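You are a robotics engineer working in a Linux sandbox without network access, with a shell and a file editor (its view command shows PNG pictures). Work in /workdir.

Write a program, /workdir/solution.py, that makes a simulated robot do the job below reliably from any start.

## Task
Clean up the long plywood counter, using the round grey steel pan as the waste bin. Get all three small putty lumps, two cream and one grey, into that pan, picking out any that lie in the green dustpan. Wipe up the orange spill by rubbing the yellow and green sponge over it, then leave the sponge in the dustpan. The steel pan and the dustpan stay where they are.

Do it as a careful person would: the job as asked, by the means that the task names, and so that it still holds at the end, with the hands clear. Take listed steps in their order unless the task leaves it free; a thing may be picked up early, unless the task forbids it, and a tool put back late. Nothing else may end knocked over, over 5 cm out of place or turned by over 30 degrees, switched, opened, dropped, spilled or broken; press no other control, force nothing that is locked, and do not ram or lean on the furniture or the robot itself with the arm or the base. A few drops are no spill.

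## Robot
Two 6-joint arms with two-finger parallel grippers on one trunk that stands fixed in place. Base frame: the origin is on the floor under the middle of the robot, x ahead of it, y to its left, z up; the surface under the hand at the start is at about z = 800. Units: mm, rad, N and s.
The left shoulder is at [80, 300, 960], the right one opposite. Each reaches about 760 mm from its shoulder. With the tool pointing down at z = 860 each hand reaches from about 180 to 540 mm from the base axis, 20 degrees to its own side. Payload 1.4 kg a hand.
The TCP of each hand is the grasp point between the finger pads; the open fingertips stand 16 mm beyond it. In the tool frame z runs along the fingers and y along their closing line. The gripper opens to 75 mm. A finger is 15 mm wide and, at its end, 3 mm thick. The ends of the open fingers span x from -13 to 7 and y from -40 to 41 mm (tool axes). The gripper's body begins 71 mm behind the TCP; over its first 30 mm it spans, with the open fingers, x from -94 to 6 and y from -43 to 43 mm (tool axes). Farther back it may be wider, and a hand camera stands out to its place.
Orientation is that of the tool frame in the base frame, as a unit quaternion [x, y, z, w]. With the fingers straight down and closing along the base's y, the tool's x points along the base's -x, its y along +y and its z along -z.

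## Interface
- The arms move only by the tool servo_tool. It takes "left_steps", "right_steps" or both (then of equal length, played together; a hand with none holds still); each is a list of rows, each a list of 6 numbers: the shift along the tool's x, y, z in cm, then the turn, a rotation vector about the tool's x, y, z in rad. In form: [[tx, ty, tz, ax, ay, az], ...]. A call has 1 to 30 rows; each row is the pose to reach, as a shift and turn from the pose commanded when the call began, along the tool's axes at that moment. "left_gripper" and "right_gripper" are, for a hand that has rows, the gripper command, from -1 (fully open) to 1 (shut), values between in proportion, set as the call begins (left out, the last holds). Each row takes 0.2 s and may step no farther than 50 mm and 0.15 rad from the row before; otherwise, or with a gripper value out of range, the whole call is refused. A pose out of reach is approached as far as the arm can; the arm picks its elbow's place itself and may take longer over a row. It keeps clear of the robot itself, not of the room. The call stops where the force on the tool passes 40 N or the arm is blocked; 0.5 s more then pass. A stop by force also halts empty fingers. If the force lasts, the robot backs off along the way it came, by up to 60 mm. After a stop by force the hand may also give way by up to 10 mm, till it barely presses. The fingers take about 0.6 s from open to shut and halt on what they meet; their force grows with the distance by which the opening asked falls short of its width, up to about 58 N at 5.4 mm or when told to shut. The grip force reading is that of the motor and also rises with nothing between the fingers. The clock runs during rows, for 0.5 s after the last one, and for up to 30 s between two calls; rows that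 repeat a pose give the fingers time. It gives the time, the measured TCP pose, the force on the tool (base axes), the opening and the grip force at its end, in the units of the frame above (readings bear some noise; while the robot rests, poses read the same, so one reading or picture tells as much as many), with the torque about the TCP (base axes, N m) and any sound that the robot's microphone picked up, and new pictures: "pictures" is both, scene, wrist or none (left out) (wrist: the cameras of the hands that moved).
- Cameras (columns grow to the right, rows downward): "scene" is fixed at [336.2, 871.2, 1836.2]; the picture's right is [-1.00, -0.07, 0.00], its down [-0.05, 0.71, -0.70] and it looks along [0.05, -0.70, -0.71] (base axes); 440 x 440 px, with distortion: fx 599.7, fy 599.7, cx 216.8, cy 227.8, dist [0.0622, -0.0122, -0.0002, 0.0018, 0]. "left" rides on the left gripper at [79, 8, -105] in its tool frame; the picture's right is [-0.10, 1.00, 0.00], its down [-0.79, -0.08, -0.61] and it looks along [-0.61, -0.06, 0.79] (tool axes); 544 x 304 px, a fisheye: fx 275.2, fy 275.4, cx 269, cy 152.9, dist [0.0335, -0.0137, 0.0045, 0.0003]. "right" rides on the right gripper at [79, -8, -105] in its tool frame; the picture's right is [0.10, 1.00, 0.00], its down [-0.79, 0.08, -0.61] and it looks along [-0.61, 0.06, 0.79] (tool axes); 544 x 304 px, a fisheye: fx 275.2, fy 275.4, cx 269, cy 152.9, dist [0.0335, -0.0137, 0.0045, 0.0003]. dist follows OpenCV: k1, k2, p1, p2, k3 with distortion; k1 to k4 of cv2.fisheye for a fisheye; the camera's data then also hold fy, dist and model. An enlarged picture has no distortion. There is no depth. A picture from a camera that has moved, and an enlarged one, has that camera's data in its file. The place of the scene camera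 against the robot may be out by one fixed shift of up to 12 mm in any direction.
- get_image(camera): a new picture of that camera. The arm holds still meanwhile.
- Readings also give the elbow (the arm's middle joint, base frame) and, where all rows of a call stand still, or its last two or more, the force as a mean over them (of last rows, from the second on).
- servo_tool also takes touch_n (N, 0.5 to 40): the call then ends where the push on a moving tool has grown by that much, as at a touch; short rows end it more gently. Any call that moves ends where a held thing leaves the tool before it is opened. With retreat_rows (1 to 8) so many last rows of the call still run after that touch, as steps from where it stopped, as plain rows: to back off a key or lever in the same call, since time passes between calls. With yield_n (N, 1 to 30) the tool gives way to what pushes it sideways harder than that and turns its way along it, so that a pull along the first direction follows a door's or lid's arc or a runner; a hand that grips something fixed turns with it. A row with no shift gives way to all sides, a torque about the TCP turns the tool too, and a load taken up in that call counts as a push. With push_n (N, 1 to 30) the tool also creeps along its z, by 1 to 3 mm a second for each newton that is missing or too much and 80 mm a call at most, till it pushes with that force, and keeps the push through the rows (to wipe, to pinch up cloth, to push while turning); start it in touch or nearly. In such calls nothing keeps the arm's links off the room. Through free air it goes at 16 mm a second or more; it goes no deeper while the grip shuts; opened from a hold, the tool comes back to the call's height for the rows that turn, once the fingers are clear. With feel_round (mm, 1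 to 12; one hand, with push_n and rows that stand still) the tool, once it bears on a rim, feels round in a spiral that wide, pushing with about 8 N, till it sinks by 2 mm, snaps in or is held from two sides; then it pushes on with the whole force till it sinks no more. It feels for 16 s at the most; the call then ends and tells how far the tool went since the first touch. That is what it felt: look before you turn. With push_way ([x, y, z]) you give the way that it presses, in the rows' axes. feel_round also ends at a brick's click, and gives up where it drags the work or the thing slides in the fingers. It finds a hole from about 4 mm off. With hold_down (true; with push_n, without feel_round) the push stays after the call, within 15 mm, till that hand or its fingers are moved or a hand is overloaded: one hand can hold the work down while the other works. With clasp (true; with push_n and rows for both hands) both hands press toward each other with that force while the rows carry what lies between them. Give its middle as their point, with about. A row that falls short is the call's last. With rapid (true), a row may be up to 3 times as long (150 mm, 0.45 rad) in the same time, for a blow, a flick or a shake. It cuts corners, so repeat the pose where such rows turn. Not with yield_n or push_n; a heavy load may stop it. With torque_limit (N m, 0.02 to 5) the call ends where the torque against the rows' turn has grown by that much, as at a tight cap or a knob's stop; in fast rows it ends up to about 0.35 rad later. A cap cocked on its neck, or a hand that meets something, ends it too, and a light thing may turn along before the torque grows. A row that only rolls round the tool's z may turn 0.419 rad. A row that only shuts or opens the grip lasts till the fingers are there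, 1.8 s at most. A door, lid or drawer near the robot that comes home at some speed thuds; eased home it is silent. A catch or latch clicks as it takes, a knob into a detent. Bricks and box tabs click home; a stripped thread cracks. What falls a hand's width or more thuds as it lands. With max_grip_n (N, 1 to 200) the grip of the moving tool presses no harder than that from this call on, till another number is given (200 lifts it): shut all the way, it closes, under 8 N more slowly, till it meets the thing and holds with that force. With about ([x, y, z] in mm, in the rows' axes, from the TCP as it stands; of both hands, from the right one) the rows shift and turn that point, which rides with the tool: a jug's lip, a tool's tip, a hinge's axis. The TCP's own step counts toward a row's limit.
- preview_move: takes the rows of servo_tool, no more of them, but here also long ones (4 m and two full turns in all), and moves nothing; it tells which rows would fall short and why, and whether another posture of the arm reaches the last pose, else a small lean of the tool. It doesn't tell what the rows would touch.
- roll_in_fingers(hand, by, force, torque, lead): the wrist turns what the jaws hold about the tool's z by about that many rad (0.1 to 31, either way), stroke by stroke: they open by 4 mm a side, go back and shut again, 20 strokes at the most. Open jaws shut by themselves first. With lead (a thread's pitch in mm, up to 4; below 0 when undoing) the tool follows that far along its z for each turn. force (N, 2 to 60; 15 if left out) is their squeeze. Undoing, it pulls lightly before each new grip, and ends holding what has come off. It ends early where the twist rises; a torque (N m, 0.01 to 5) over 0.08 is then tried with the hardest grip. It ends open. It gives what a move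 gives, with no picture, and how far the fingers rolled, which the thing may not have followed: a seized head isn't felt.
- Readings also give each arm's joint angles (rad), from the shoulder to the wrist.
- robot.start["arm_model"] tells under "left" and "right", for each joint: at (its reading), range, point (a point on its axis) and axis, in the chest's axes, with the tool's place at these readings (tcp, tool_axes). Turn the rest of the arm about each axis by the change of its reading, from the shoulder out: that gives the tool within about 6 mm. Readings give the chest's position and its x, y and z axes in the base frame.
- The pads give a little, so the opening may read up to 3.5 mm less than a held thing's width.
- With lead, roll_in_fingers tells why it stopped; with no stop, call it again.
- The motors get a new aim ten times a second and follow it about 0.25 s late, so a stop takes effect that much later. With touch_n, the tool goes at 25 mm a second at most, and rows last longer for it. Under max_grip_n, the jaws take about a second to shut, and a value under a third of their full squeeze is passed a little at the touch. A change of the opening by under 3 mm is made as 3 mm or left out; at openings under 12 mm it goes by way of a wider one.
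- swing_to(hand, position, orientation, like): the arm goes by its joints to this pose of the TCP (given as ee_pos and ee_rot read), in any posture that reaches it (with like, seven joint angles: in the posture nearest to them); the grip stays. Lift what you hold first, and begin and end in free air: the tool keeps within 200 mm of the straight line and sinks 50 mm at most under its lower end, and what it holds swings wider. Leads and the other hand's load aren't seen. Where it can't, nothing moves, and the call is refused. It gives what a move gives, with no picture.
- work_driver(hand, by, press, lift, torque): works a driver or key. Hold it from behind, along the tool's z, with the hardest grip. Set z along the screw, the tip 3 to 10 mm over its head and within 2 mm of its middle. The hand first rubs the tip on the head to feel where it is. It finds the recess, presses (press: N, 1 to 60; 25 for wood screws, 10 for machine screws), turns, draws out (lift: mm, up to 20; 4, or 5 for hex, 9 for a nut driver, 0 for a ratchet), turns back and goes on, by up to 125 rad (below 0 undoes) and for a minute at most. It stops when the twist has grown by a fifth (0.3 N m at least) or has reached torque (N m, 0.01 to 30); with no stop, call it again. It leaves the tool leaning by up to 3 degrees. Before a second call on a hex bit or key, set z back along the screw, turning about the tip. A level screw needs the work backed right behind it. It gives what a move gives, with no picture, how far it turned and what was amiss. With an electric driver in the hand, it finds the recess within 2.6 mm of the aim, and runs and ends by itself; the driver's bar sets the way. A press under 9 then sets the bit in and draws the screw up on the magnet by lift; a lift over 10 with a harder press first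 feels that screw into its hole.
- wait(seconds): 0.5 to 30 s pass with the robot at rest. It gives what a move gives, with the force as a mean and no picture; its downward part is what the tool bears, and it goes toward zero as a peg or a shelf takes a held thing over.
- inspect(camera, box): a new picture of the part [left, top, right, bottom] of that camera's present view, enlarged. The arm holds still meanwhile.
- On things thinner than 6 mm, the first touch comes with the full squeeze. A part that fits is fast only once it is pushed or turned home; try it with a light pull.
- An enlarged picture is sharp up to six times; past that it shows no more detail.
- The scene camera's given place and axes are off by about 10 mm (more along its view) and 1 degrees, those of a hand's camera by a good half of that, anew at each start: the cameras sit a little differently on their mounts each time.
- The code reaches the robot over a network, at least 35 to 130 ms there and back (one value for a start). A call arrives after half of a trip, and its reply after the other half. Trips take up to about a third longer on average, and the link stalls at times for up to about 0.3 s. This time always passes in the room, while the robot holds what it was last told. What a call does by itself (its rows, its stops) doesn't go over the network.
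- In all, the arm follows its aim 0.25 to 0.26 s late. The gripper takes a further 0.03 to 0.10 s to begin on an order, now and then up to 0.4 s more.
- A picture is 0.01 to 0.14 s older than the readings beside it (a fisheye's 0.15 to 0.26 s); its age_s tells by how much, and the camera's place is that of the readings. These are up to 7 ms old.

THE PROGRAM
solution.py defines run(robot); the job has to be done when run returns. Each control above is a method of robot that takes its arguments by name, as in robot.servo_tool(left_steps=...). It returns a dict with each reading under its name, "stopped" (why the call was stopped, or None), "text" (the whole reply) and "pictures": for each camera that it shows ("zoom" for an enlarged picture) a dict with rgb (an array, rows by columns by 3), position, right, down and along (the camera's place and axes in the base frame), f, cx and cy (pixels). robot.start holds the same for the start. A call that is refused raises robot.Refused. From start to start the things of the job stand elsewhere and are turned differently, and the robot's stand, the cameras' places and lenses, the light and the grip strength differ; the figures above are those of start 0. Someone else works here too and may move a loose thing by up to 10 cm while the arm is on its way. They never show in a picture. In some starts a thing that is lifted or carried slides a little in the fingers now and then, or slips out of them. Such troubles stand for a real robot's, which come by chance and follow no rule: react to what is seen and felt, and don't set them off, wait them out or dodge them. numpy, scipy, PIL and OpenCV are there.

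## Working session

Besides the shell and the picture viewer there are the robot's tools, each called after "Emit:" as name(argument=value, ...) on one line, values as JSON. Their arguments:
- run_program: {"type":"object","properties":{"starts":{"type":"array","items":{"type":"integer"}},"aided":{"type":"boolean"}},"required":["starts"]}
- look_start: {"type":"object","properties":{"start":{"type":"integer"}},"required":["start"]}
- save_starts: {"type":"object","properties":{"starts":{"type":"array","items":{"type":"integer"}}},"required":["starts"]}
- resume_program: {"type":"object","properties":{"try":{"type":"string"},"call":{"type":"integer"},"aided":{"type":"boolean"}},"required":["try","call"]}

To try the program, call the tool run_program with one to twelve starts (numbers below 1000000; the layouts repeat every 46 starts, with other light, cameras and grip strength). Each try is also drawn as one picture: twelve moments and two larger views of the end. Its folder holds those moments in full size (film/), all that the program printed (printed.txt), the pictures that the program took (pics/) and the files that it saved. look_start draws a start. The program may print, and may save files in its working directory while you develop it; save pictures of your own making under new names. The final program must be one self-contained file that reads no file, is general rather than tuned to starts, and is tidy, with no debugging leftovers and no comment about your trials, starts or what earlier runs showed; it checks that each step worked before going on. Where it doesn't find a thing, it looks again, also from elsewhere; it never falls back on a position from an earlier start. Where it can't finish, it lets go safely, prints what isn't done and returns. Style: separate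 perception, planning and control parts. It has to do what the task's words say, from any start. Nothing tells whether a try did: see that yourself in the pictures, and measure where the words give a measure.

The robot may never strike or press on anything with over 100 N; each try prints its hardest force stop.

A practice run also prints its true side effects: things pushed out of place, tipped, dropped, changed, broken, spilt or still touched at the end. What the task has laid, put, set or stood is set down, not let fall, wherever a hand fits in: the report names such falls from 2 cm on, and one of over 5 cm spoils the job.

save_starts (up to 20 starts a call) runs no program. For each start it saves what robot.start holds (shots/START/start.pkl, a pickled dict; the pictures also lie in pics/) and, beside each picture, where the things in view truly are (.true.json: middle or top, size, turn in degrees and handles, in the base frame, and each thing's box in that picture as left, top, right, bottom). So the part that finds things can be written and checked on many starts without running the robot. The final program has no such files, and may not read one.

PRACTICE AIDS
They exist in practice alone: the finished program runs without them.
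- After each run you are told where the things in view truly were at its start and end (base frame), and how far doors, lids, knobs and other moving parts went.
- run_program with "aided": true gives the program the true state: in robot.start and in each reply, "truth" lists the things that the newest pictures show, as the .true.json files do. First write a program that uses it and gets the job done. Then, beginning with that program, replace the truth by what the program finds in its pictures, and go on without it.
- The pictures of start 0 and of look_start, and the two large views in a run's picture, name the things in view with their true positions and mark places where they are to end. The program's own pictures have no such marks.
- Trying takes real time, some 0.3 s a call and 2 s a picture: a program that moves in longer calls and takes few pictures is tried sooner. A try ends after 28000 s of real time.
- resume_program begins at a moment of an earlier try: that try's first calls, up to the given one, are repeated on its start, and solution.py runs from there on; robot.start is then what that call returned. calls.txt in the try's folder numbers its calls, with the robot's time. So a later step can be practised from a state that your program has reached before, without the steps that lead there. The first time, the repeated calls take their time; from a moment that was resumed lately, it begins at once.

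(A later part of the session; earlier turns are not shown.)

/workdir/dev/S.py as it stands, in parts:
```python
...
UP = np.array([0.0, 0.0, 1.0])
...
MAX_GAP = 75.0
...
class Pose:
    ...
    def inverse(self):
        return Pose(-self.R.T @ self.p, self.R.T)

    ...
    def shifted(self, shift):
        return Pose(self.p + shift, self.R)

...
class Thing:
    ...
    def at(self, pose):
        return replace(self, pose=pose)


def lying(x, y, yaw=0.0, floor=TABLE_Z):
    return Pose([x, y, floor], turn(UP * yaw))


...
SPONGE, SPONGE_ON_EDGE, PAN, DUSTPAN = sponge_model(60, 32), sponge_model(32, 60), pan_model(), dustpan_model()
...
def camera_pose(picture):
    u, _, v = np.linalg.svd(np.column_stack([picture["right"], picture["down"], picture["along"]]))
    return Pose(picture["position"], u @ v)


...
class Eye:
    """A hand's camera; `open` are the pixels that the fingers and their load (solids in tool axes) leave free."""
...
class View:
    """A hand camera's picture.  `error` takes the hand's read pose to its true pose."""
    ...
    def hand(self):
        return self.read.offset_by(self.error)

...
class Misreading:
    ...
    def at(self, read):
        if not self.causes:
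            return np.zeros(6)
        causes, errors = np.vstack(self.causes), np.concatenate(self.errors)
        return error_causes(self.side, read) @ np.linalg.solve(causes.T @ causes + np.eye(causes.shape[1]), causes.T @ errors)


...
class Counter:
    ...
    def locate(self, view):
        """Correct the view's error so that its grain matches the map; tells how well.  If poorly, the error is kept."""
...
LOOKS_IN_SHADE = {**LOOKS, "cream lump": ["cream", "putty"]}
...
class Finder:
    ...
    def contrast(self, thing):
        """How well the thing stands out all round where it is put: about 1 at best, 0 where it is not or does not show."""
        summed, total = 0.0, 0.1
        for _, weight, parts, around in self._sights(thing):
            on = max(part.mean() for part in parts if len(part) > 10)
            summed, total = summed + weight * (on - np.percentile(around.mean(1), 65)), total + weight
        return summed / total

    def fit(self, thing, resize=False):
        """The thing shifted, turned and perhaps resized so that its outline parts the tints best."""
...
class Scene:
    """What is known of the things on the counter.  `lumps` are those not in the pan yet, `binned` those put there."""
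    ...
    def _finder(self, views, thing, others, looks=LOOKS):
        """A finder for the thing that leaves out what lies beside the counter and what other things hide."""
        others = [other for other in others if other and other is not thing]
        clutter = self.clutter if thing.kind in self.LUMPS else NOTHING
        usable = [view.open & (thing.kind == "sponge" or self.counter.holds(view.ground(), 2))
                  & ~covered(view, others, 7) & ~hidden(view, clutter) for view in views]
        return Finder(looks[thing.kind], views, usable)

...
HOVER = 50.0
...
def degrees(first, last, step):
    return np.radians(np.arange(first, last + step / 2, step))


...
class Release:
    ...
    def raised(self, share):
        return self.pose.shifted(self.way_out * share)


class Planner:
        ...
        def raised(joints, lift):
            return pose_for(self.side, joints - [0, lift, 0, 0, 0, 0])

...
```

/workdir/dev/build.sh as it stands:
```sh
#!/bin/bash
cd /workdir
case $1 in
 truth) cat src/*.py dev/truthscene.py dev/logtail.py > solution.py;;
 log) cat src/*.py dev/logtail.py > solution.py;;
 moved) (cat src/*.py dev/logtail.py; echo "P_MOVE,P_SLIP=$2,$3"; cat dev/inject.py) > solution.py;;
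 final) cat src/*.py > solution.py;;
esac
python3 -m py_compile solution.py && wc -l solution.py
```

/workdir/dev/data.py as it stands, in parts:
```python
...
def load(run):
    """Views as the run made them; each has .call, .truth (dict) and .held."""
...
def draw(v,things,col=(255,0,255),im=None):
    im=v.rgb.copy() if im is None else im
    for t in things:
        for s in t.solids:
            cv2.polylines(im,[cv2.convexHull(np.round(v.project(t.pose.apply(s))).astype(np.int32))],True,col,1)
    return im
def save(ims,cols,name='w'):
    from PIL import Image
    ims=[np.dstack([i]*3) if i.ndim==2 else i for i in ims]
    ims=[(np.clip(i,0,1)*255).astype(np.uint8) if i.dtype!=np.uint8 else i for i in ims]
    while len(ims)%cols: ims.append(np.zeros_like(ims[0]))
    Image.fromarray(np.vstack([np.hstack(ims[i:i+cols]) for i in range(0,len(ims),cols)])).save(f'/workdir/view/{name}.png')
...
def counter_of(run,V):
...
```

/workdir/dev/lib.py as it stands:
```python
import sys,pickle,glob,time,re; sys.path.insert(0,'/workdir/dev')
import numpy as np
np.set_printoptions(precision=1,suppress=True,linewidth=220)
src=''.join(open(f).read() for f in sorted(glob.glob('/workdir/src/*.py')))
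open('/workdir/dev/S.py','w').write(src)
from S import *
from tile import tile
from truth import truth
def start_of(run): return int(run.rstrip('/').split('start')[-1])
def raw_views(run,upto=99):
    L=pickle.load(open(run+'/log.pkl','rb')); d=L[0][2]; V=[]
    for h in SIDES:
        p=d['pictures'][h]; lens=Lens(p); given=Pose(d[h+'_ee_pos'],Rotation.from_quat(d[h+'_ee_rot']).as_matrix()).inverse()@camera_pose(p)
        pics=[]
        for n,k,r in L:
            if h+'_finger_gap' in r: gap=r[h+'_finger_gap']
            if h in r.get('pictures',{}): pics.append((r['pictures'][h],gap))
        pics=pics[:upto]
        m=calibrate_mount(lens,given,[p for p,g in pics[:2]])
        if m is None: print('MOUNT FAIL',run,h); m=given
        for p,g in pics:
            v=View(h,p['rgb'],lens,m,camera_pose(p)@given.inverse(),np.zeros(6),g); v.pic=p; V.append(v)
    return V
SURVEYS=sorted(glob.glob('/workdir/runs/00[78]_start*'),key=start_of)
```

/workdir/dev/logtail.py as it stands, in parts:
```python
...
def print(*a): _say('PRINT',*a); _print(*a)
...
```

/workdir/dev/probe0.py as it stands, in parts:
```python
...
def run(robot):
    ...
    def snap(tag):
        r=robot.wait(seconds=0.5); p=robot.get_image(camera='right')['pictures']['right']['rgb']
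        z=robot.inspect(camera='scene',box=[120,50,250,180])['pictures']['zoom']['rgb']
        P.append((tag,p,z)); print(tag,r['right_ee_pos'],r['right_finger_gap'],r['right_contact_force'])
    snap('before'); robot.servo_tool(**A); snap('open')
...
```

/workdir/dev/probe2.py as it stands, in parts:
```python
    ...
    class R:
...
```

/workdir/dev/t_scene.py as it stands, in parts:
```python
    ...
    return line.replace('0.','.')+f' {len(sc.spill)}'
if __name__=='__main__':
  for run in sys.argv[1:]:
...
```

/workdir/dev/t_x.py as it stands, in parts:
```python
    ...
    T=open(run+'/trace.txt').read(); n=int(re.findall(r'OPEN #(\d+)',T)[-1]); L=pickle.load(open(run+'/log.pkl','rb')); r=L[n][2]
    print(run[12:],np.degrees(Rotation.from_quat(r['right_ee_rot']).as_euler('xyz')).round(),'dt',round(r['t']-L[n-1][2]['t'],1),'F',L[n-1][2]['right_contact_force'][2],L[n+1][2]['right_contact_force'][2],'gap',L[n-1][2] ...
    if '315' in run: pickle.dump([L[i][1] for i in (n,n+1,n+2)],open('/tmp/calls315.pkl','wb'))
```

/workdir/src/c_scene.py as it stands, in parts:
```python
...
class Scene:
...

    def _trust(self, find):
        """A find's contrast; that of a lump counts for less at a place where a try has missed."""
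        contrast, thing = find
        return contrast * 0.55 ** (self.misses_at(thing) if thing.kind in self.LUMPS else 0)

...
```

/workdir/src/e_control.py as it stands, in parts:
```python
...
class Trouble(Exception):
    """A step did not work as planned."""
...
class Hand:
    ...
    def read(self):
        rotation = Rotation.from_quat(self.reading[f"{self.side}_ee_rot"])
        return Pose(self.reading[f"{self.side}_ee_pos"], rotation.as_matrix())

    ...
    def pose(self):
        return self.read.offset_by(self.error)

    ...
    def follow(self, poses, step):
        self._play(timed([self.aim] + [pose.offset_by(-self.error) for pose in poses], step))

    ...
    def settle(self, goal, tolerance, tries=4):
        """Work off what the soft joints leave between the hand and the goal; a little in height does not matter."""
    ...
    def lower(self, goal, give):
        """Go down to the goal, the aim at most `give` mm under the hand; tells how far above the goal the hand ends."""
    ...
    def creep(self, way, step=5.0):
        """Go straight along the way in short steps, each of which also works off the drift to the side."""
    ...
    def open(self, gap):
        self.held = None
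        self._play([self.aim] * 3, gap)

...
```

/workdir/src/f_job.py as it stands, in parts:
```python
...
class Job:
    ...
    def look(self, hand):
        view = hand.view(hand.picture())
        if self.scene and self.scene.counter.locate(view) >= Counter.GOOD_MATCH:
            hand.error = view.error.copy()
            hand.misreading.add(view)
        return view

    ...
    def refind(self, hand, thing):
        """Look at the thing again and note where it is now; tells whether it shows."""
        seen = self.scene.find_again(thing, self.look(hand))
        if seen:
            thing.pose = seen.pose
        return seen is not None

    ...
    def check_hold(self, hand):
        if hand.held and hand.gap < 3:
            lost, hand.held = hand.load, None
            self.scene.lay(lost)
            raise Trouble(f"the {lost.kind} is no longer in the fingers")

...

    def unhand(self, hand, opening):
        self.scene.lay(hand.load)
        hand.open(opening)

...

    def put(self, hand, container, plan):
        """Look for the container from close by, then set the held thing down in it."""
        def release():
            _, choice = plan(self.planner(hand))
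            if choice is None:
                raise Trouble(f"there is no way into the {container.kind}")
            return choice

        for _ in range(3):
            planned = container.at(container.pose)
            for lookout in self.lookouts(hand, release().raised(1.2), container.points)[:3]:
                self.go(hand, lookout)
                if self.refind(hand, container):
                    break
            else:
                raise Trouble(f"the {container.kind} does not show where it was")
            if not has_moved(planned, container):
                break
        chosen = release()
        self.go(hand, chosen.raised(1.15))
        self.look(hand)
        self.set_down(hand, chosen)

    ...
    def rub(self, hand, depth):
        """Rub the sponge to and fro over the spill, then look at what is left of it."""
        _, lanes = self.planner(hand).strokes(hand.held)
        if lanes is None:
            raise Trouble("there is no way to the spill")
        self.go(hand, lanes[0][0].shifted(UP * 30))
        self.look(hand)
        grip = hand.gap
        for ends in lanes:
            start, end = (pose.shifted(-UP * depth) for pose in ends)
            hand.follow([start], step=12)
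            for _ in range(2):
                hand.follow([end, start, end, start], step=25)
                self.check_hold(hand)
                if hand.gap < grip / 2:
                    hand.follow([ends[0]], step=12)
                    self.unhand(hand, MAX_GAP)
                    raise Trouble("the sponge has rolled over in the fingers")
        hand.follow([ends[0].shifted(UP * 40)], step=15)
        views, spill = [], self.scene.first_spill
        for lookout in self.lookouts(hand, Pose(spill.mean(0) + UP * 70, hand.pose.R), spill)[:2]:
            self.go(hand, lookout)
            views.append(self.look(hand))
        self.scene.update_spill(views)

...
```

```bash
cd /workdir; cat src/a_geometry.py; cat dev/logtail.py; cat dev/probe1.py; cat dev/probe2.py; cat dev/snaps.py; ls runs | tail -20
```

```text
"""Clean up a counter: putty lumps into the steel pan, wipe the spill, sponge into the dustpan.

Parts: geometry, perception, planning, control, job.  Units are mm, rad, N and s.
"""
from contextlib import suppress
from dataclasses import dataclass, field, replace
from functools import lru_cache
from itertools import combinations, product, starmap

import cv2
import numpy as np
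from scipy import ndimage
from scipy.optimize import least_squares
from scipy.spatial import cKDTree
from scipy.spatial.transform import Rotation

# =====================================================================================
# Geometry: poses, the arm and the hand
# =====================================================================================

TABLE_Z = 800.0
UP = np.array([0.0, 0.0, 1.0])
SIDES = {"left": 1.0, "right": -1.0}
MAX_GAP = 75.0

ARM_BASE = np.array([60.0, 300.0, 960.0])
SHOULDER_OUT, UPPER_ARM, FOREARM, WRIST_LINK, ELBOW_CRANK = 20.0, 264.0, 252.3, 74.0, 0.2405
WRIST_TO_TCP = np.array([44.0, 0.0, 166.3])
JOINT_LOW = np.array([-1.9, -0.6, 0.3, -1.47, -1.4, -1.98])
JOINT_HIGH = np.array([1.9, 1.9, 2.7, 1.47, 1.4, 1.98])


def turn(rotvec):
    return Rotation.from_rotvec(rotvec).as_matrix()


def rotvec_of(matrix):
    return Rotation.from_matrix(matrix).as_rotvec()


def heading(angle):
    return np.array([np.cos(angle), np.sin(angle), 0.0])


def attitude(yaw=0.0, pitch=0.0, lean=0.0):
    """Fingers down, then leaned along their closing line, pitched forward about it, and yawed."""
    return Rotation.from_euler("xyz", [lean, -pitch, yaw]).as_matrix() @ np.diag([-1.0, 1.0, -1.0])


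@dataclass
class Pose:
    p: np.ndarray
    R: np.ndarray

    def __post_init__(self):
        self.p = np.asarray(self.p, float)

    def __matmul__(self, other):
        return Pose(self.p + self.R @ other.p, self.R @ other.R)

    def inverse(self):
        return Pose(-self.R.T @ self.p, self.R.T)

    def apply(self, points):
        return points @ self.R.T + self.p

    def shifted(self, shift):
        return Pose(self.p + shift, self.R)

    def offset_by(self, error):
        """This pose with a shift (error[:3]) and a turn about its origin (error[3:]), in base axes."""
        return Pose(self.p + error[:3], turn(error[3:]) @ self.R)

    def error_to(self, other):
        return np.r_[other.p - self.p, rotvec_of(other.R @ self.R.T)]


def descend(cost, start, steps, halvings=3):
    """Pattern search: the (cost, values) of a local minimum near the start."""
    values, steps = np.array(start, float), np.array(steps, float)
    least = cost(values)
    for _ in range(halvings + 1):
        for _ in range(12):
            before = values
            for move in np.vstack([np.diag(steps), -np.diag(steps)])[np.r_[steps, steps] > 0]:
                trial = cost(values + move)
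                if trial < least:
                    least, values = trial, values + move
            if values is before:
                break
        steps /= 2
    return least, values


def arm_base(side):
    return ARM_BASE * [1.0, SIDES[side], 1.0]


def joints_for(side, pose):
    """Joint angles (swivel, shoulder, elbow, wrist pitch, wrist yaw, roll); beyond reach the arm points at the pose."""
    wrist = pose.p - pose.R @ WRIST_TO_TCP - arm_base(side)
    swivel = np.arctan2(wrist[1], wrist[0])
    out, across, z = heading(swivel), heading(swivel + np.pi / 2), pose.R[:, 2]
    link = np.arctan2(z @ out, z[2]) % (2 * np.pi)
    r = wrist @ out - SHOULDER_OUT - WRIST_LINK * np.sin(link)
    h = wrist[2] - WRIST_LINK * np.cos(link)
    bend = np.arccos(np.clip((r * r + h * h - UPPER_ARM ** 2 - FOREARM ** 2) / (2 * UPPER_ARM * FOREARM), -1, 0.99))
    shoulder = np.arctan2(r, h) - np.arctan2(FOREARM * np.sin(bend), UPPER_ARM + FOREARM * np.cos(bend))
    elbow = bend + ELBOW_CRANK
    x0 = np.cos(link) * out - np.sin(link) * UP
    roll = np.arctan2(-x0 @ pose.R[:, 1], x0 @ pose.R[:, 0])
    return np.array([swivel, shoulder, elbow, link - shoulder - elbow, np.arcsin(z @ across), roll])


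def pose_for(side, joints):
    swivel, shoulder, elbow, pitch, yaw, roll = joints
    out, across = heading(swivel), heading(swivel + np.pi / 2)

    def ray(angle):
        return np.sin(angle) * out + np.cos(angle) * UP

    link = shoulder + elbow + pitch
    wrist = (arm_base(side) + SHOULDER_OUT * out + UPPER_ARM * ray(shoulder)
             + FOREARM * ray(shoulder + elbow - ELBOW_CRANK) + WRIST_LINK * ray(link))
    z = np.cos(yaw) * ray(link) + np.sin(yaw) * across
    x = turn(z * roll) @ ray(link + np.pi / 2)
    R = np.column_stack([x, np.cross(z, x), z])
    return Pose(wrist + R @ WRIST_TO_TCP, R)


def within_reach(side, pose):
    return pose_for(side, np.clip(joints_for(side, pose), JOINT_LOW, JOINT_HIGH))


def box_corners(xs, ys, zs):
    return np.array(list(product(xs, ys, zs)), float)


def fill_solid(corners, spacing=12.0):
    """Points along every chord of a convex solid: they cover its edges and faces."""
    chords = [np.linspace(a, b, int(np.linalg.norm(b - a) / spacing) + 2) for a, b in combinations(corners, 2)]
    points = np.vstack([corners] + chords)
    return points[np.unique(np.round(points / spacing * 1.5), axis=0, return_index=True)[1]]


def ring(radius, z, count=48):
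    return np.array([radius * heading(angle) + z * UP for angle in np.arange(count) * 2 * np.pi / count])


@lru_cache(maxsize=None)
def finger_solids(gap):
    """The two blades and their carriages, as points in tool axes; outlines are (x, z, thickness)."""
    blade = [(7, 16, 3), (-6, 16, 3), (7, -62, 26), (-64, -62, 26)]
    carriage = [(-94, -55, 26), (-52, -44, 20), (8, -62, 26), (8, -85, 26), (-94, -85, 26)]
    return [fill_solid(np.array([(x, sign * (gap / 2 + out), z) for x, z, thick in outline for out in (0, thick)]), spacing)
            for outline, spacing in ((blade, 8.0), (carriage, 16.0)) for sign in (-1, 1)]


HAND_FRAME = fill_solid(box_corners((-96, 11), (-52, 52), (-105, -66)), 16.0)
HAND_CAMERA = fill_solid(np.vstack([box_corners((66, 91), (-20, 20), (-125, -98)), box_corners([0], [0], (-140, -110))]), 16.0)
HAND_WRIST = np.vstack([ring(65, z, 16) for z in (-130, -160, -190, -220)]) - [44, 0, 0]
HAND_BULK = np.vstack([HAND_FRAME, HAND_CAMERA, HAND_WRIST])


def hand_points(gap):
    return np.vstack(finger_solids(round(gap)) + [HAND_BULK])


# The things' own frames lie in the middle of their undersides, x along their length.

@dataclass(eq=False)
class Thing:
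    kind: str
    pose: Pose
    size: np.ndarray
    solids: list
    shell: np.ndarray
    cap: list = field(default_factory=list)

    @property
    def points(self):
        return self.pose.apply(self.shell)

    @property
    def middle(self):
        return self.pose.apply(self.size * UP / 2)

    @property
    def yaw(self):
        return np.arctan2(self.pose.R[1, 0], self.pose.R[0, 0])

    def at(self, pose):
        return replace(self, pose=pose)


def lying(x, y, yaw=0.0, floor=TABLE_Z):
    return Pose([x, y, floor], turn(UP * yaw))


BALL = np.vstack([ring(np.cos(a), np.sin(a), 16) for a in np.linspace(-1.4, 1.4, 7)])


def lump_model(kind, length):
    size = length * np.array([1.0, 0.55, 0.4])
    shell = (BALL + UP) * size / 2
    return Thing(kind, lying(0, 0), size, [shell], shell)


def sponge_model(width, height):
    block = fill_solid(np.vstack([box_corners((-x, x), (-y, y), (0, height)) for x, y in ((45, width / 2 - 5), (40, width / 2))]))
    top = np.vstack([block * [1, 1, 0] + UP * z for z in (height - 8, height)])
    return Thing("sponge", lying(0, 0), np.array([90.0, width, height]), [block], block, [top])


def pan_model():
    wall = np.vstack([ring(61 + 8 * z / 51, z, 72) for z in np.linspace(0, 51, 8)])
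    return Thing("pan", lying(0, 0), np.array([138.0, 138.0, 51.0]), [np.vstack([ring(61, 0), ring(69, 51)])], wall,
                 [ring(69, 51)])


def dustpan_model():
    """Its origin is on its floor where things lie safely; the lip is toward +x and the handle toward -x."""
    side = np.array([(-86, 116, 0), (-86, 116, 58), (-13, 118, 53), (133, 122, 0)], float)
    sides = [side, side * [1, -1, 1]]
    back = np.vstack([box_corners([-86], (-116, 116), (0, 58)), box_corners([-72], (-116, 116), [58])])
    handle = box_corners((-210, -80), (-12, 12), (40, 62))
    shell = np.vstack([fill_solid(part, 7.0) for part in sides + [back, handle]])
    return Thing("dustpan", lying(0, 0), np.array([219.0, 240.0, 58.0]),
                 [fill_solid(np.vstack(sides), 40.0), fill_solid(handle, 30.0)], shell)


SPONGE, SPONGE_ON_EDGE, PAN, DUSTPAN = sponge_model(60, 32), sponge_model(32, 60), pan_model(), dustpan_model()
PAN_FLOOR, DUSTPAN_FLOOR = TABLE_Z + 3, TABLE_Z + 4


def in_pan(pan, points, margin=0.0):
    return np.linalg.norm((points - pan.pose.p)[..., :2], axis=-1) < pan.size[0] / 2 - margin


def in_dustpan(dustpan, points, margin=0.0):
    x, y, _ = np.moveaxis(dustpan.pose.inverse().apply(points), -1, 0)
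    return (x > margin - 86) & (x < 133 - margin) & (abs(y) < 120 - margin)

import pickle as _pickle, sys as _sys, time as _time
np.set_printoptions(precision=1,suppress=True,linewidth=200)
_TXT=[]; _VIEWS=[]; _R=[]
def _say(*a): _TXT.append(' '.join(map(str,a)))
class _Logged:
    def __init__(s,r):
        s.r=r; s.start=r.start; s.Refused=r.Refused; s.log=[('start',{},r.start)]; _R.append(s)
    def __getattr__(s,name):
        f=getattr(s.r,name)
        def g(**k):
            r=_instead(s,name,k) if '_instead' in globals() else None
            r=r or f(**k); s.log.append((name,k,r))
            if r.get('stopped'): _say('STOP',len(s.log)-1,r['stopped'])
            if 'out of reach' in r.get('text',''): _say('SHORT',len(s.log)-1)
            if 'sound' in r.get('text','') : _say('SOUND',[l for l in r['text'].split('\n') if 'sound' in l])
            return r
        return g
def _wrap(cls,name,after):
    f=getattr(cls,name)
    def g(s,*a,**k):
        n=len(_R[0].log); r=None
        try: r=f(s,*a,**k); return r
        finally: after(s,a,r,len(_R[0].log)-n)
    setattr(cls,name,g)
def _th(t): return t and f"{t.kind[:4]}{t.size[0]:.0f}({t.pose.p[0]:.0f},{t.pose.p[1]:.0f},{np.degrees(t.yaw):.0f})"
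def _st(h): return f"#{len(h.robot.log)-1} t{h.reading['t']:.0f} {h.side[0]} {h.pose.p} lag {h.aim.p-h.read.p} gap {h.gap}"
_wrap(Hand,'settle',lambda h,a,r,n:_say('  settle',n,_st(h),'miss',h.pose.error_to(a[0])[:3]))
_wrap(Hand,'lower',lambda h,a,r,n:_say('  lower',n,_st(h),'miss',h.pose.error_to(a[0])[:3]))
_wrap(Hand,'follow',lambda h,a,r,n:_say('follow',_st(h),'miss',h.pose.error_to(a[0][-1])[:3]))
_wrap(Hand,'travel',lambda h,a,r,n:_say('travel',_st(h),'err',h.error[:3],np.degrees(h.error[3:])))
_wrap(Hand,'squeeze',lambda h,a,r,n:_say('SQUEEZE',_st(h),h.reading[h.side+'_gripper_force']))
_wrap(Hand,'open',lambda h,a,r,n:_say('OPEN',_st(h)))
_wrap(Hand,'view',lambda h,a,r,n:_VIEWS.append((len(h.robot.log)-1,r,h.gap,h.held and (h.held.kind,h.held.points))))
_wrap(Counter,'locate',lambda c,a,r,n:_say(f'  look #{len(_R[0].log)-1} {r:.2f}',a[0].error[:3],np.degrees(a[0].error[3:])))
_wrap(Finder,'search',lambda f,a,r,n:_say(f'  SEARCH {len(f.views)}',*[f'{c:.2f} {_th(t)}' for c,t in (r or [])[:4]]))
_wrap(Scene,'update',lambda s,a,r,n:_say(f'SCENE #{len(_R[0].log)-1}',*map(_th,[s.dustpan,s.pan,s.sponge]+s.lumps),'binned',len(s.binned),'spill',len(s.spill),'clutter',len(s.clutter),s.unseen()))
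_wrap(Scene,'update_spill',lambda s,a,r,n:_say(f'SPILL #{len(_R[0].log)-1}',len(s.spill),s.spill.mean(0)[:2] if len(s.spill) else ''))
_wrap(Scene,'find_again',lambda s,a,r,n:_say(f'AGAIN #{len(_R[0].log)-1}',_th(a[0]),'->',_th(r),r and f'{s._finder([a[1]],a[0],[s.pan,s.sponge]+s.lumps,LOOKS_IN_SHADE).contrast(r):.2f}'))
_print=print
def print(*a): _say('PRINT',*a); _print(*a)
_DONE=[]
def _flush(s,a,r,n):
    if not s.unseen(): _DONE[:]=_slim(); _VIEWS.clear()
_wrap(Scene,'update',_flush)
def _slim(): return _DONE+[dict(call=n,side=v.side,read=(v.read.p,v.read.R),mount=(v.mount.p,v.mount.R),error=v.error,gap=g,held=held) for n,v,g,held in _VIEWS if v]
_run=run
def run(robot):
    r=_Logged(robot)
    try: _run(r)
    except Exception as e:
        import traceback; _say(traceback.format_exc()); print('CRASH',repr(e))
    finally:
        _pickle.dump(r.log,open('log.pkl','wb')); _pickle.dump(_slim(),open('views.pkl','wb')); _say('MEM',__import__('resource').getrusage(0).ru_maxrss//1024,_time.process_time()); open('trace.txt','w').write('\n'.join(_TXT)+'\n')

import pickle
np.set_printoptions(precision=1,suppress=True)
def probe_hand(robot):
    class R:
        start=dict(robot.start); Refused=robot.Refused
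        def __getattr__(s,n): return getattr(robot,n)
    R.start['pictures']=robot.get_image(camera='right')['pictures']
    h=Hand(R(),'right'); h.aim=h.read.shifted(np.array([-3.4,1.8,-4.8])); h.error=np.r_[-3.3,.5,.4,np.radians([1.6,2.8,-1.7])]
    return h
P=[]
def sp(robot,h,tag,keep=False):
    r=robot.get_image(camera='right'); t=[t for t in r['truth'] if t['name']=='sponge']
    if keep: p=r['pictures']['right']['rgb']; P.append((tag,p,p[:,120:424]))
    c=np.array(t[0]['centre'],float); q=np.array(t[0]['corners']); e=max((q[1]-q[0]),(q[2]-q[1]),key=np.linalg.norm); e/=np.linalg.norm(e)
    print(tag,'sponge',c,'in hand',h.pose.inverse().apply(c),'skew',round(np.degrees(np.arcsin(e@h.pose.R[:,1]))),'gap',h.gap); return c
def run(robot):
    h=probe_hand(robot); home=h.pose; y=home.R[:,1]*[1,1,0]; out=np.array([-11,-19,89.])
    print('y',y); c0=sp(robot,h,'held'); first=True
    for pause,side in ((2,-8),(2,8),(0,-8),(0,8),(0,0),(2,-14),(2,14)):
        if not first:
            goal=home.shifted((c-c0)*[1,1,0]); h.settle(goal.shifted(UP*30),1.5); h.lower(goal,12); h.squeeze(16); h.nudge(np.r_[0,0,25,0,0,0]); h.lower(goal,12)
        first=False; at=h.pose
        h.open(75)
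        if pause: robot.wait(seconds=pause)
        h.follow([at.shifted(out*.3+y*side),at.shifted(out*.5+y*side)],step=15)
        c=sp(robot,h,f'pause {pause} side {side}',True)
        if c[2]>824:
            h.reading=robot.wait(seconds=3); sp(robot,h,'  later',True)
            h.lower(at,12); h.reading=robot.wait(seconds=2); sp(robot,h,'  down',True); h.follow([at.shifted(out*.5)],step=8); c=sp(robot,h,'  again',True)
            if c[2]>824: break
    pickle.dump(P,open('snaps.pkl','wb'))

import pickle
np.set_printoptions(precision=1,suppress=True)
def probe_hand(robot):
    class R:
        start=dict(robot.start); Refused=robot.Refused
        def __getattr__(s,n): return getattr(robot,n)
    R.start['pictures']=robot.get_image(camera='right')['pictures']
    h=Hand(R(),'right'); h.aim=h.read.shifted(np.array([-3.4,1.8,-4.8])); h.error=np.r_[-3.3,.5,.4,np.radians([1.6,2.8,-1.7])]
    return h
P=[]
def sp(robot,h,tag,keep=False):
    r=robot.get_image(camera='right'); t=[t for t in r['truth'] if t['name']=='sponge']
    if keep: p=r['pictures']['right']['rgb']; P.append((tag,p,p[:,120:424]))
    c=np.array(t[0]['centre'],float); q=np.array(t[0]['corners']); e=max((q[1]-q[0]),(q[2]-q[1]),key=np.linalg.norm); e/=np.linalg.norm(e)
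    print(tag,'sponge',c,'in hand',h.pose.inverse().apply(c),'skew',round(np.degrees(np.arcsin(e@h.pose.R[:,1]))),'gap',h.gap); return c
def run(robot):
    h=probe_hand(robot); home=h.pose; c=sp(robot,h,'held'); inhand=home.inverse().apply(c); T=[]
    n0=Hand.nudge
    def n1(s,*a): n0(s,*a); T.append(s.pose.p)
    Hand.nudge=n1; first=True
    for yaw in (0,25,-60,-110):
        R=turn(UP*np.radians(yaw))@home.R; goal=Pose(np.array([560,-272,821])-R@inhand,R); out=(UP-.55*R[:,2]*[1,1,0])*76; y=R[:,1]
        for pre in (1,0):
            if not first:
                g=at.shifted((c-at.apply(inhand))*[1,1,0]); h.settle(g.shifted(UP*32),1.5); h.lower(g.shifted(UP*(last-g.p[2])),12); h.squeeze(16)
            first=False
            if pre: h.follow([h.pose.shifted(UP*85),goal.shifted(out*1.15)],step=25)
            else: h.follow([goal.shifted(out*.7)],step=25)
            h.settle(goal.shifted(out*.5),2.5,3); h.lower(goal,12); last=h.pose.p[2]; T.clear()
            if pre: h.creep(out*.03); print(' pre',[(round((p-goal.p)[2]),round((p-goal.p)@y)) for p in T])
            at=h.pose; h.open(75); T.clear(); h.creep(out*.55)
            print(' rise',[(round((p-at.p)[2]),round((p-at.p)@(y*[1,1,0])-(p-at.p)[2]*(out@(y*[1,1,0]))/76)) for p in T])
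            c=sp(robot,h,f'yaw {yaw} pre {pre}',True)
    pickle.dump(P,open('snaps.pkl','wb'))
from data import *
P=pickle.load(open(sys.argv[1]+'/snaps.pkl','rb')); ims=[]
for t,p,z in P:
    im=np.hstack([p[:,120:424],cv2.resize(z,(304,304),interpolation=cv2.INTER_AREA)]).copy(); cv2.putText(im,t,(3,14),0,.5,(255,255,0),1); ims.append(im)
save([im[:,:304] for im in ims],4)
022_start232
022_start233
022_start234
023_start236
023_start237
023_start249
023_start257
023_start266
024_start295
024_start303
024_start308
024_start314
024_start315
024_start317
024_start318
025_start315
026_start315
027_start315
028_start315
029_start315
```

```bash
cd /workdir; for r in 025 026 027 028 029; do echo == $r; ls runs/${r}_start315 runs/${r}_start315/pics | head -60; cat runs/${r}_start315/printed.txt | head -40; done; cat dev/data.py
```

```text
== 025
runs/025_start315:
calls.txt
film
film.png
pics
printed.txt
snaps.pkl
solution.py

runs/025_start315/pics:
269_right.json
269_right.png
270_zoom.json
270_zoom.png
274_right.json
274_right.png
275_zoom.json
275_zoom.png
278_right.json
278_right.png
279_zoom.json
279_zoom.png
282_right.json
282_right.png
283_zoom.json
283_zoom.png
286_right.json
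286_right.png
287_zoom.json
287_zoom.png
290_right.json
290_right.png
291_zoom.json
291_zoom.png
before [555.2, -293.2, 833.1] 31.8 [1.8, -0.7, 0.9]
open [555.1, -293.1, 833.0] 74.6 [0.0, 0.4, 0.1]
up4 [548.9, -294.0, 840.9] 74.6 [-0.3, 0.4, -1.8]
up7 [547.9, -301.8, 874.6] 74.6 [0.6, -0.5, -1.6]
up13 [543.7, -313.5, 922.4] 74.6 [-1.6, 1.3, -2.5]
away [469.1, -348.9, 963.1] 74.6 [5.7, -0.9, 1.7]
== 026
runs/026_start315:
calls.txt
film
film.png
pics
printed.txt
snaps.pkl
solution.py

runs/026_start315/pics:
272_right.json
272_right.png
273_zoom.json
273_zoom.png
276_right.json
276_right.png
277_zoom.json
277_zoom.png
up [543.9, -312.1, 923.3] 74.6 [-2.4, 0.8, -2.7]
away [269.8, -383.1, 997.2] 74.6 [2.0, -0.7, 1.0]
== 027
runs/027_start315:
calls.txt
film
film.png
pics
printed.txt
snaps.pkl
solution.py

runs/027_start315/pics:
270_right.json
270_right.png
272_right.json
272_right.png
274_right.json
274_right.png
276_right.json
276_right.png
279_right.json
279_right.png
280_zoom.json
280_zoom.png
283_right.json
283_right.png
284_zoom.json
284_zoom.png
0.1 None [([553.0, -293.0, 820.0], None)]
0.8 None [([553.0, -293.0, 820.0], None)]
1.5 None [([553.0, -293.0, 820.0], None)]
2.2 None [([553.0, -293.0, 820.0], None)]
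up [544.8, -312.0, 923.6] 74.6 [-3.3, 0.6, -0.9]
away [269.2, -382.8, 997.1] 74.6 [2.8, 0.3, 2.3]
== 028
runs/028_start315:
calls.txt
film
film.png
pics
printed.txt
snaps.pkl
solution.py

runs/028_start315/pics:
269_right.json
269_right.png
270_right.json
270_right.png
274_right.json
274_right.png
293_right.json
293_right.png
316_right.json
316_right.png
334_right.json
334_right.png
355_right.json
355_right.png
378_right.json
378_right.png
401_right.json
401_right.png
403_right.json
403_right.png
412_right.json
412_right.png
414_right.json
414_right.png
y [-0.9  0.5  0. ]
held sponge [ 554. -293.  821.] in hand [ 4.4 -2.7 11.5] skew 1 gap 31.8
pause 2 side -8 sponge [ 553. -293.  820.] in hand [14.5  0.6 55.5] skew 1 gap 74.6
pause 2 side 8 sponge [ 546. -289.  820.] in hand [ 8.7 -8.2 46.7] skew 5 gap 74.6
pause 0 side -8 sponge [ 546. -287.  820.] in hand [12.   2.6 56. ] skew 3 gap 74.6
pause 0 side 8 sponge [ 539. -284.  820.] in hand [11.1 -8.5 49.8] skew 5 gap 74.6
pause 0 side 0 sponge [ 536. -283.  820.] in hand [ 8.6 -5.9 49. ] skew 4 gap 75.0
pause 2 side -14 sponge [ 536. -283.  820.] in hand [13.6  6.2 56.4] skew 1 gap 75.0
pause 2 side 14 sponge [ 526. -280.  830.] in hand [  7.1 -11.2  36.8] skew 1 gap 75.0
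  later sponge [ 527. -280.  830.] in hand [  6.9 -11.9  37.2] skew 1 gap 75.0
  down sponge [ 539. -282.  820.] in hand [ 2.5 -3.2 11.1] skew 1 gap 75.0
  again sponge [ 536. -281.  820.] in hand [ 7.6 -7.6 48.3] skew 3 gap 75.0
== 029
runs/029_start315:
calls.txt
film
film.png
pics
printed.txt
solution.py

runs/029_start315/pics:
269_right.json
269_right.png
270_right.json
270_right.png
294_right.json
294_right.png
325_right.json
325_right.png
held sponge [ 554. -293.  821.] in hand [ 4.4 -2.7 11.5] skew 1 gap 31.8
 pre [(2, 0), (4, 0)]
 rise [(2, 2), (7, 0), (10, 1), (13, 1), (16, 1), (22, -1), (24, 1), (29, 1), (37, -1), (40, -1), (45, 0)]
yaw 0 pre 1 sponge [ 558. -273.  820.] in hand [14.9 -2.9 61.2] skew 2 gap 75.0
 rise [(0, 1), (1, 3), (4, 2), (9, 1), (10, 3), (17, 1), (20, 0), (22, 2), (29, 1), (33, 1), (36, 2), (41, 1)]
yaw 0 pre 0 sponge [ 561. -271.  820.] in hand [10.7 -7.2 55.5] skew 1 gap 74.5
Traceback (most recent call last):
  File "solution.py", line 1615, in run
    if pre: h.follow([h.pose.shifted(UP*85),goal.shifted(out*1.15)],step=25)
            ~~~~~~~~^^^^^^^^^^^^^^^^^^^^^^^^^^^^^^^^^^^^^^^^^^^^^^^^^^^^^^^^
  File "solution.py", line 1244, in follow
    self._play(timed([self.aim] + [pose.offset_by(-self.error) for pose in poses], step))
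    ~~~~~~~~~~^^^^^^^^^^^^^^^^^^^^^^^^^^^^^^^^^^^^^^^^^^^^^^^^^^^^^^^^^^^^^^^^^^^^^^^^^^^
  File "solution.py", line 1219, in _play
    self._check_arrival()
    ~~~~~~~~~~~~~~~~~~~^^
  File "solution.py", line 1227, in _check_arrival
    raise Trouble(f"the {self.side} arm stopped: {stopped or 'out of reach'}")
<run_path>.Trouble: the right arm stopped: out of reach
from lib import *
def _key(t): return t['name']+(str(min((36,50,70),key=lambda n:abs(n-max(t['size'])))) if t['name']=='putty lump' else '')
def load(run):
    """Views as the run made them; each has .call, .truth (dict) and .held."""
    L=pickle.load(open(run+'/log.pkl','rb')); W=pickle.load(open(run+'/views.pkl','rb'))
    T={}
    try:
        for t in truth_list(start_of(run)): T[_key(t)]=t
    except Exception: pass
    for n,k,r in L[::-1]:
        for t in r.get('truth',[]): T[_key(t)]=t
    at=[]
    for n,k,r in L:
        for t in r.get('truth',[]): T[_key(t)]=t
        at.append(dict(T))
    V=[]; LENS={}
    for w in W:
        p=L[w['call']][2]['pictures'][w['side']]
        lens=LENS.setdefault(w['side'],None) or Lens(p); LENS[w['side']]=lens
        v=View(w['side'],p['rgb'],Eye(lens,Pose(*w['mount']),w['gap'],[w['held'][1]] if w['held'] else []),Pose(*w['read']),w['error']); v.rgb=p['rgb']
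        v.call,v.truth,v.held,v.gap=w['call'],at[w['call']],w['held'],w['gap']; V.append(v)
    return V
def truth_list(s):
    import json
    out=[]
    for f in glob.glob(f'/workdir/shots/{s}/pics/*.true.json'):
        d=json.load(open(f)); out+= d if isinstance(d,list) else d.get('things',[])
    return out
def true_thing(T,k):
    t=T[k]; c=t['centre']
    if k=='sponge':
        q=np.array(t['corners']); e=max((q[1]-q[0])[:2],(q[2]-q[1])[:2],key=np.linalg.norm); return SPONGE.at(lying(c[0],c[1],np.arctan2(e[1],e[0]),c[2]-16))
    y=np.radians(t.get('yaw',0))
    if k=='drip pan': return PAN.at(lying(c[0],c[1]))
    if k=='dustpan': return DUSTPAN.at(lying(c[0],c[1],y)@Pose([38,0,0],np.eye(3)))
    n=int(k[-2:]); return lump_model('grey lump' if n==36 else 'cream lump',n).at(lying(c[0],c[1],y,t['foot_top_z'][0]))
def draw(v,things,col=(255,0,255),im=None):
    im=v.rgb.copy() if im is None else im
    for t in things:
        for s in t.solids:
            cv2.polylines(im,[cv2.convexHull(np.round(v.project(t.pose.apply(s))).astype(np.int32))],True,col,1)
    return im
def save(ims,cols,name='w'):
    from PIL import Image
    ims=[np.dstack([i]*3) if i.ndim==2 else i for i in ims]
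    ims=[(np.clip(i,0,1)*255).astype(np.uint8) if i.dtype!=np.uint8 else i for i in ims]
    while len(ims)%cols: ims.append(np.zeros_like(ims[0]))
    Image.fromarray(np.vstack([np.hstack(ims[i:i+cols]) for i in range(0,len(ims),cols)])).save(f'/workdir/view/{name}.png')
KEYS=['dustpan','drip pan','sponge','putty lump70','putty lump50','putty lump36']
def counter_of(run,V):
    import os,copy
    f=run+'/counter.pkl'
    if not os.path.exists(f):
        E=[v.error.copy() for v in V[:14]]; C=Counter(V[:14])
        for v,e in zip(V,E): v.error=e
        pickle.dump(C.__dict__,open(f,'wb'))
    C=Counter.__new__(Counter); C.__dict__=pickle.load(open(f,'rb')); return C
```

```bash
cd /workdir; dev/build.sh log; cat dev/lib.py; cat runs/026_start315/pics/272_right.json; cat > dev/t_hang.py <<'EOF'
from data import *
import json
from PIL import Image
run='../runs/024_start315'
V=load(run); C=counter_of(run,V); S=Scene(C)
v0=[v for v in V if v.side=='right'][0]
L=pickle.load(open(run+'/log.pkl','rb')); st=L[0][2]
rd=Pose(st['right_ee_pos'],Rotation.from_quat(st['right_ee_rot']).as_matrix()); given=rd.inverse()@camera_pose(st['pictures']['right'])
err=np.r_[-3.3,.5,.4,np.radians([1.6,2.8,-1.7])]
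def view(f,gap=75):
    p=json.load(open(f+'.json')); p['rgb']=np.array(Image.open(f+'.png').convert('RGB'))
    v=View('right',p['rgb'],Eye(v0.lens,v0.mount,gap),camera_pose(p)@given.inverse(),err); v.rgb=p['rgb']; return v
if __name__=='__main__':
  ims=[]
  base=view('../runs/025_start315/pics/274_right')
  F=S._finder([base],SPONGE,[],LOOKS_IN_SHADE)
  yaw=np.arctan2(base.hand.R[1,0],base.hand.R[0,0])
  lay=F.fit(SPONGE.at(lying(553,-293,yaw,804))); print('base',lay.pose.p,np.degrees(lay.yaw),F.contrast(lay))
  for r,n,xy in [(25,274,None),(25,278,None),(25,282,None),(25,286,None),(26,272,None),(27,279,None),(28,274,None),(28,293,(546,-289)),(28,355,(536,-283)),(28,378,(536,-283)),(28,401,(536,-283)),(28,414,(536,-283))]:
    v=view(f'../runs/0{r}_start315/pics/{n}_right'); m=C.locate(v)
    F=S._finder([v],SPONGE,[],LOOKS_IN_SHADE)
    l0=lay if xy is None else lay.at(lay.pose.shifted(np.r_[np.subtract(xy,(553,-293)),0]))
    a=F.fit(l0); sh=v.hand.p-base.hand.p-(l0.pose.p-lay.pose.p); b=F.fit(l0.at(l0.pose.shifted(sh))); h=F.fit(l0.at(l0.pose.shifted(sh/2)))
    print(r,n,'match %.2f'%m,'rise %.0f'%sh[2],'lying %.2f'%F.contrast(a),(a.pose.p-l0.pose.p)[:2],'half %.2f'%F.contrast(h),'hang %.2f'%F.contrast(b),(b.pose.p-l0.pose.p-sh)[:2])
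    im=draw(v,[b],(0,0,255),draw(v,[a])); cv2.putText(im,f'{r} {n}',(125,14),0,.5,(255,255,0),1); ims.append(im[:,100:444])
  save(ims,4)
EOF
cd dev; python3 t_hang.py
```

```text
1641 solution.py
import sys,pickle,glob,time,re; sys.path.insert(0,'/workdir/dev')
import numpy as np
np.set_printoptions(precision=1,suppress=True,linewidth=220)
src=''.join(open(f).read() for f in sorted(glob.glob('/workdir/src/*.py')))
open('/workdir/dev/S.py','w').write(src)
from S import *
from tile import tile
from truth import truth
def start_of(run): return int(run.rstrip('/').split('start')[-1])
def raw_views(run,upto=99):
    L=pickle.load(open(run+'/log.pkl','rb')); d=L[0][2]; V=[]
    for h in SIDES:
        p=d['pictures'][h]; lens=Lens(p); given=Pose(d[h+'_ee_pos'],Rotation.from_quat(d[h+'_ee_rot']).as_matrix()).inverse()@camera_pose(p)
        pics=[]
        for n,k,r in L:
            if h+'_finger_gap' in r: gap=r[h+'_finger_gap']
            if h in r.get('pictures',{}): pics.append((r['pictures'][h],gap))
        pics=pics[:upto]
        m=calibrate_mount(lens,given,[p for p,g in pics[:2]])
        if m is None: print('MOUNT FAIL',run,h); m=given
        for p,g in pics:
            v=View(h,p['rgb'],lens,m,camera_pose(p)@given.inverse(),np.zeros(6),g); v.pic=p; V.append(v)
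    return V
SURVEYS=sorted(glob.glob('/workdir/runs/00[78]_start*'),key=start_of)
{"position": [496.7, -416.0, 985.9], "right": [-0.9179, 0.3964, -0.0176], "down": [0.1723, 0.4382, 0.8822], "along": [0.3574, 0.8067, -0.4706], "f": 275.2, "cx": 269.0, "cy": 152.9, "fy": 275.4, "dist": [0.0335, -0.0137, 0.0045, 0.0003], "model": "fisheye", "age_s": 0.172}base [ 551.5 -289.5  804. ] -119.11870925880172 0.89363265
25 274 match 0.63 rise 0 lying 0.88 [ 1. -2.] half 0.87 hang 0.90 [0. 0.]
25 278 match 0.69 rise 8 lying 0.90 [-0.5 -2.5] half 0.89 hang 0.85 [ 3. -5.]
25 282 match 0.81 rise 41 lying 0.90 [ 0.5 -3.5] half 0.80 hang 0.60 [ -2.  -17.5]
25 286 match 0.81 rise 89 lying 0.45 [ 0.5 -2. ] half 0.41 hang 0.34 [-26.5 -11. ]
26 272 match 0.77 rise 90 lying 0.19 [ -5.5 -40. ] half 0.44 hang 0.58 [  6.5 -21. ]
27 279 match 0.77 rise 90 lying 0.45 [ 0. -2.] half 0.42 hang 0.35 [-28. -12.]
28 274 match 0.78 rise 43 lying 0.91 [ 0.5 -4. ] half 0.79 hang 0.51 [-13. -11.]
28 293 match 0.84 rise 33 lying 0.90 [ 1. -4.] half 0.81 hang 0.64 [  4. -18.]
28 355 match 0.85 rise 36 lying 0.89 [ 1. -5.] half 0.79 hang 0.61 [ -3.5 -15.5]
28 378 match 0.82 rise 43 lying 0.90 [ 1.5 -4. ] half 0.80 hang 0.57 [-17. -11.]
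28 401 match 0.87 rise 34 lying 0.41 [-10.    4.5] half 0.51 hang 0.54 [  3. -17.]
28 414 match 0.85 rise 34 lying 0.85 [-1. -2.] half 0.72 hang 0.61 [ -9.5 -10.5]
```

View /workdir/view/w.png

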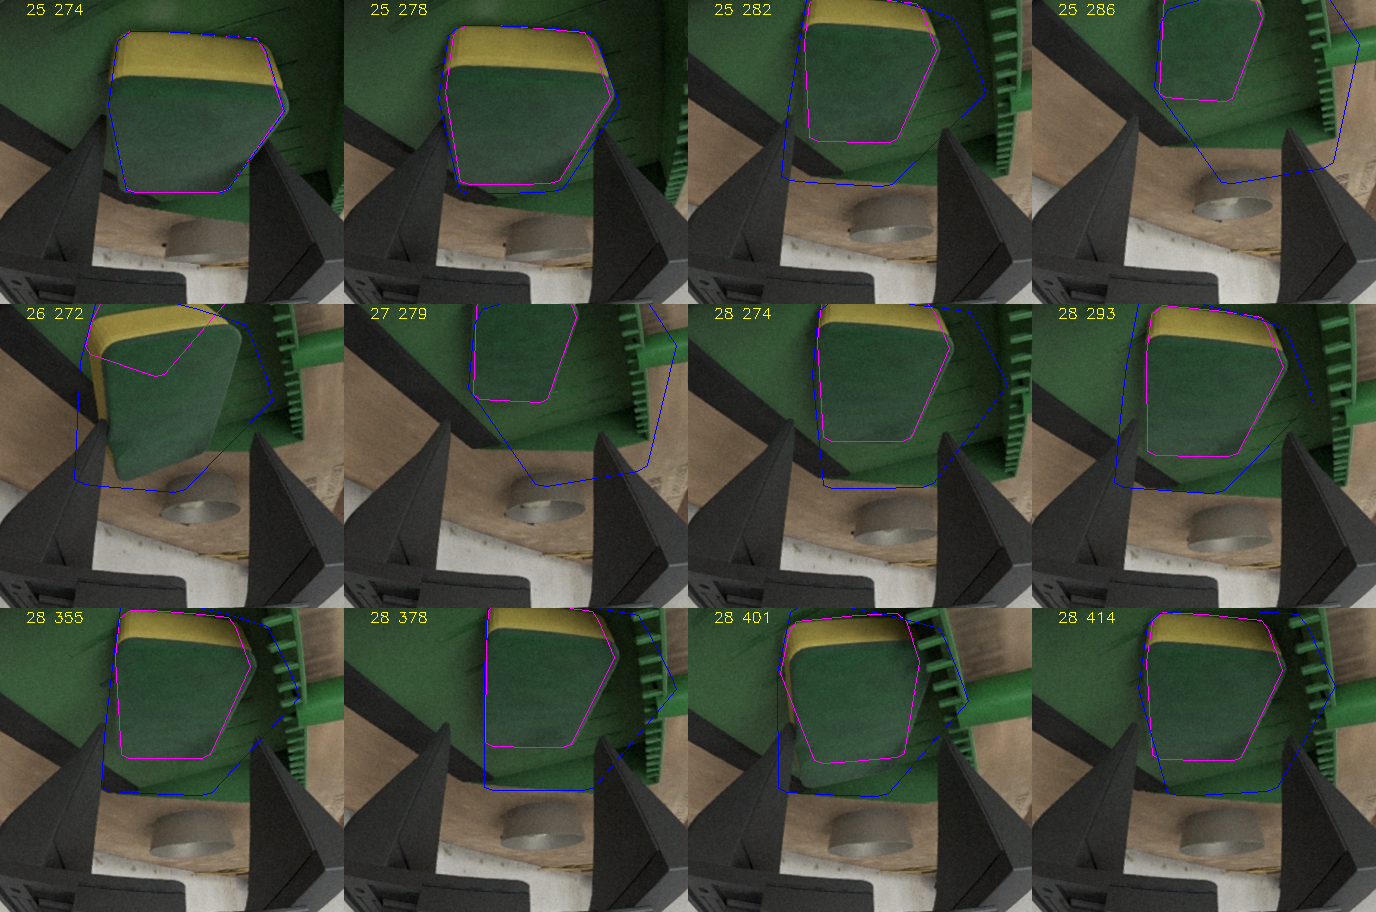

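```bash
cd /workdir; python3 - <<'EOF'
import re
p='src/f_job.py'; s=open(p).read()
old=s[s.index("    def unhand(self, hand, opening):"):s.index("    def put(self, hand, container, plan):")]
new='''    def unhand(self, hand, release):
        """Let go of the held thing and draw the fingers out."""
        if hand.held.kind == "sponge":
            self.leave_sponge(hand, release)
        else:
            self.scene.lay(hand.load)
            hand.open(release.opening)
            hand.follow([release.raised(0.3).shifted(UP * 8)], step=15)
        hand.follow([release.raised(1.3)], step=15)

    def leave_sponge(self, hand, release):
        """The fingers barely open wider than the sponge, which can catch on one: rise straight, and look that it stays."""
        sponge, out = hand.load, release.way_out / release.way_out[2]
        hand.creep(out * 2.0)
        self.scene.lay(sponge)
        hand.open(release.opening)
        low = hand.pose
        for _ in range(4):
            self.refind(hand, sponge)
            hand.creep(out * (sponge.size[2] + 10))
            carried = sponge.at(sponge.pose.shifted(hand.pose.p - low.p))
            if self.scene.likelier(self.look(hand), sponge, carried) is sponge:
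                return
            hand.lower(low, 12.0)
        raise Trouble("the sponge clings to a finger")

    def set_down(self, hand, release):
        for share in (0.9, 0.5):
            hand.settle(release.raised(share), 2.5, 3)
        if hand.lower(release.pose, 12.0) > 30:
            raise Trouble(f"something is in the way under the {hand.held.kind}")
        self.check_hold(hand)
        self.unhand(hand, release)

'''
s=s.replace(old,new)
s=s.replace("self.unhand(hand, MAX_GAP)","self.unhand(hand, Release(ends[0], MAX_GAP, UP * HOVER))")
open(p,'w').write(s)
p='src/c_scene.py'; s=open(p).read()
s=s.replace('''    def _trust(self, find):''','''    def likelier(self, view, *guesses):
        """Of some guesses at where one thing is, the one that the view bears out best."""
        finder = self._finder([view], guesses[0], [])
        return max(guesses, key=lambda guess: finder.contrast(finder.fit(guess)))

    def _trust(self, find):''')
open(p,'w').write(s)
EOF
grep -n "follow(\[release" src/f_job.py
```

```text
154:            hand.follow([release.raised(0.3).shifted(UP * 8)], step=15)
155:        hand.follow([release.raised(1.3)], step=15)
```

```bash
cd /workdir; dev/build.sh log
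```

```text
1667 solution.py
```

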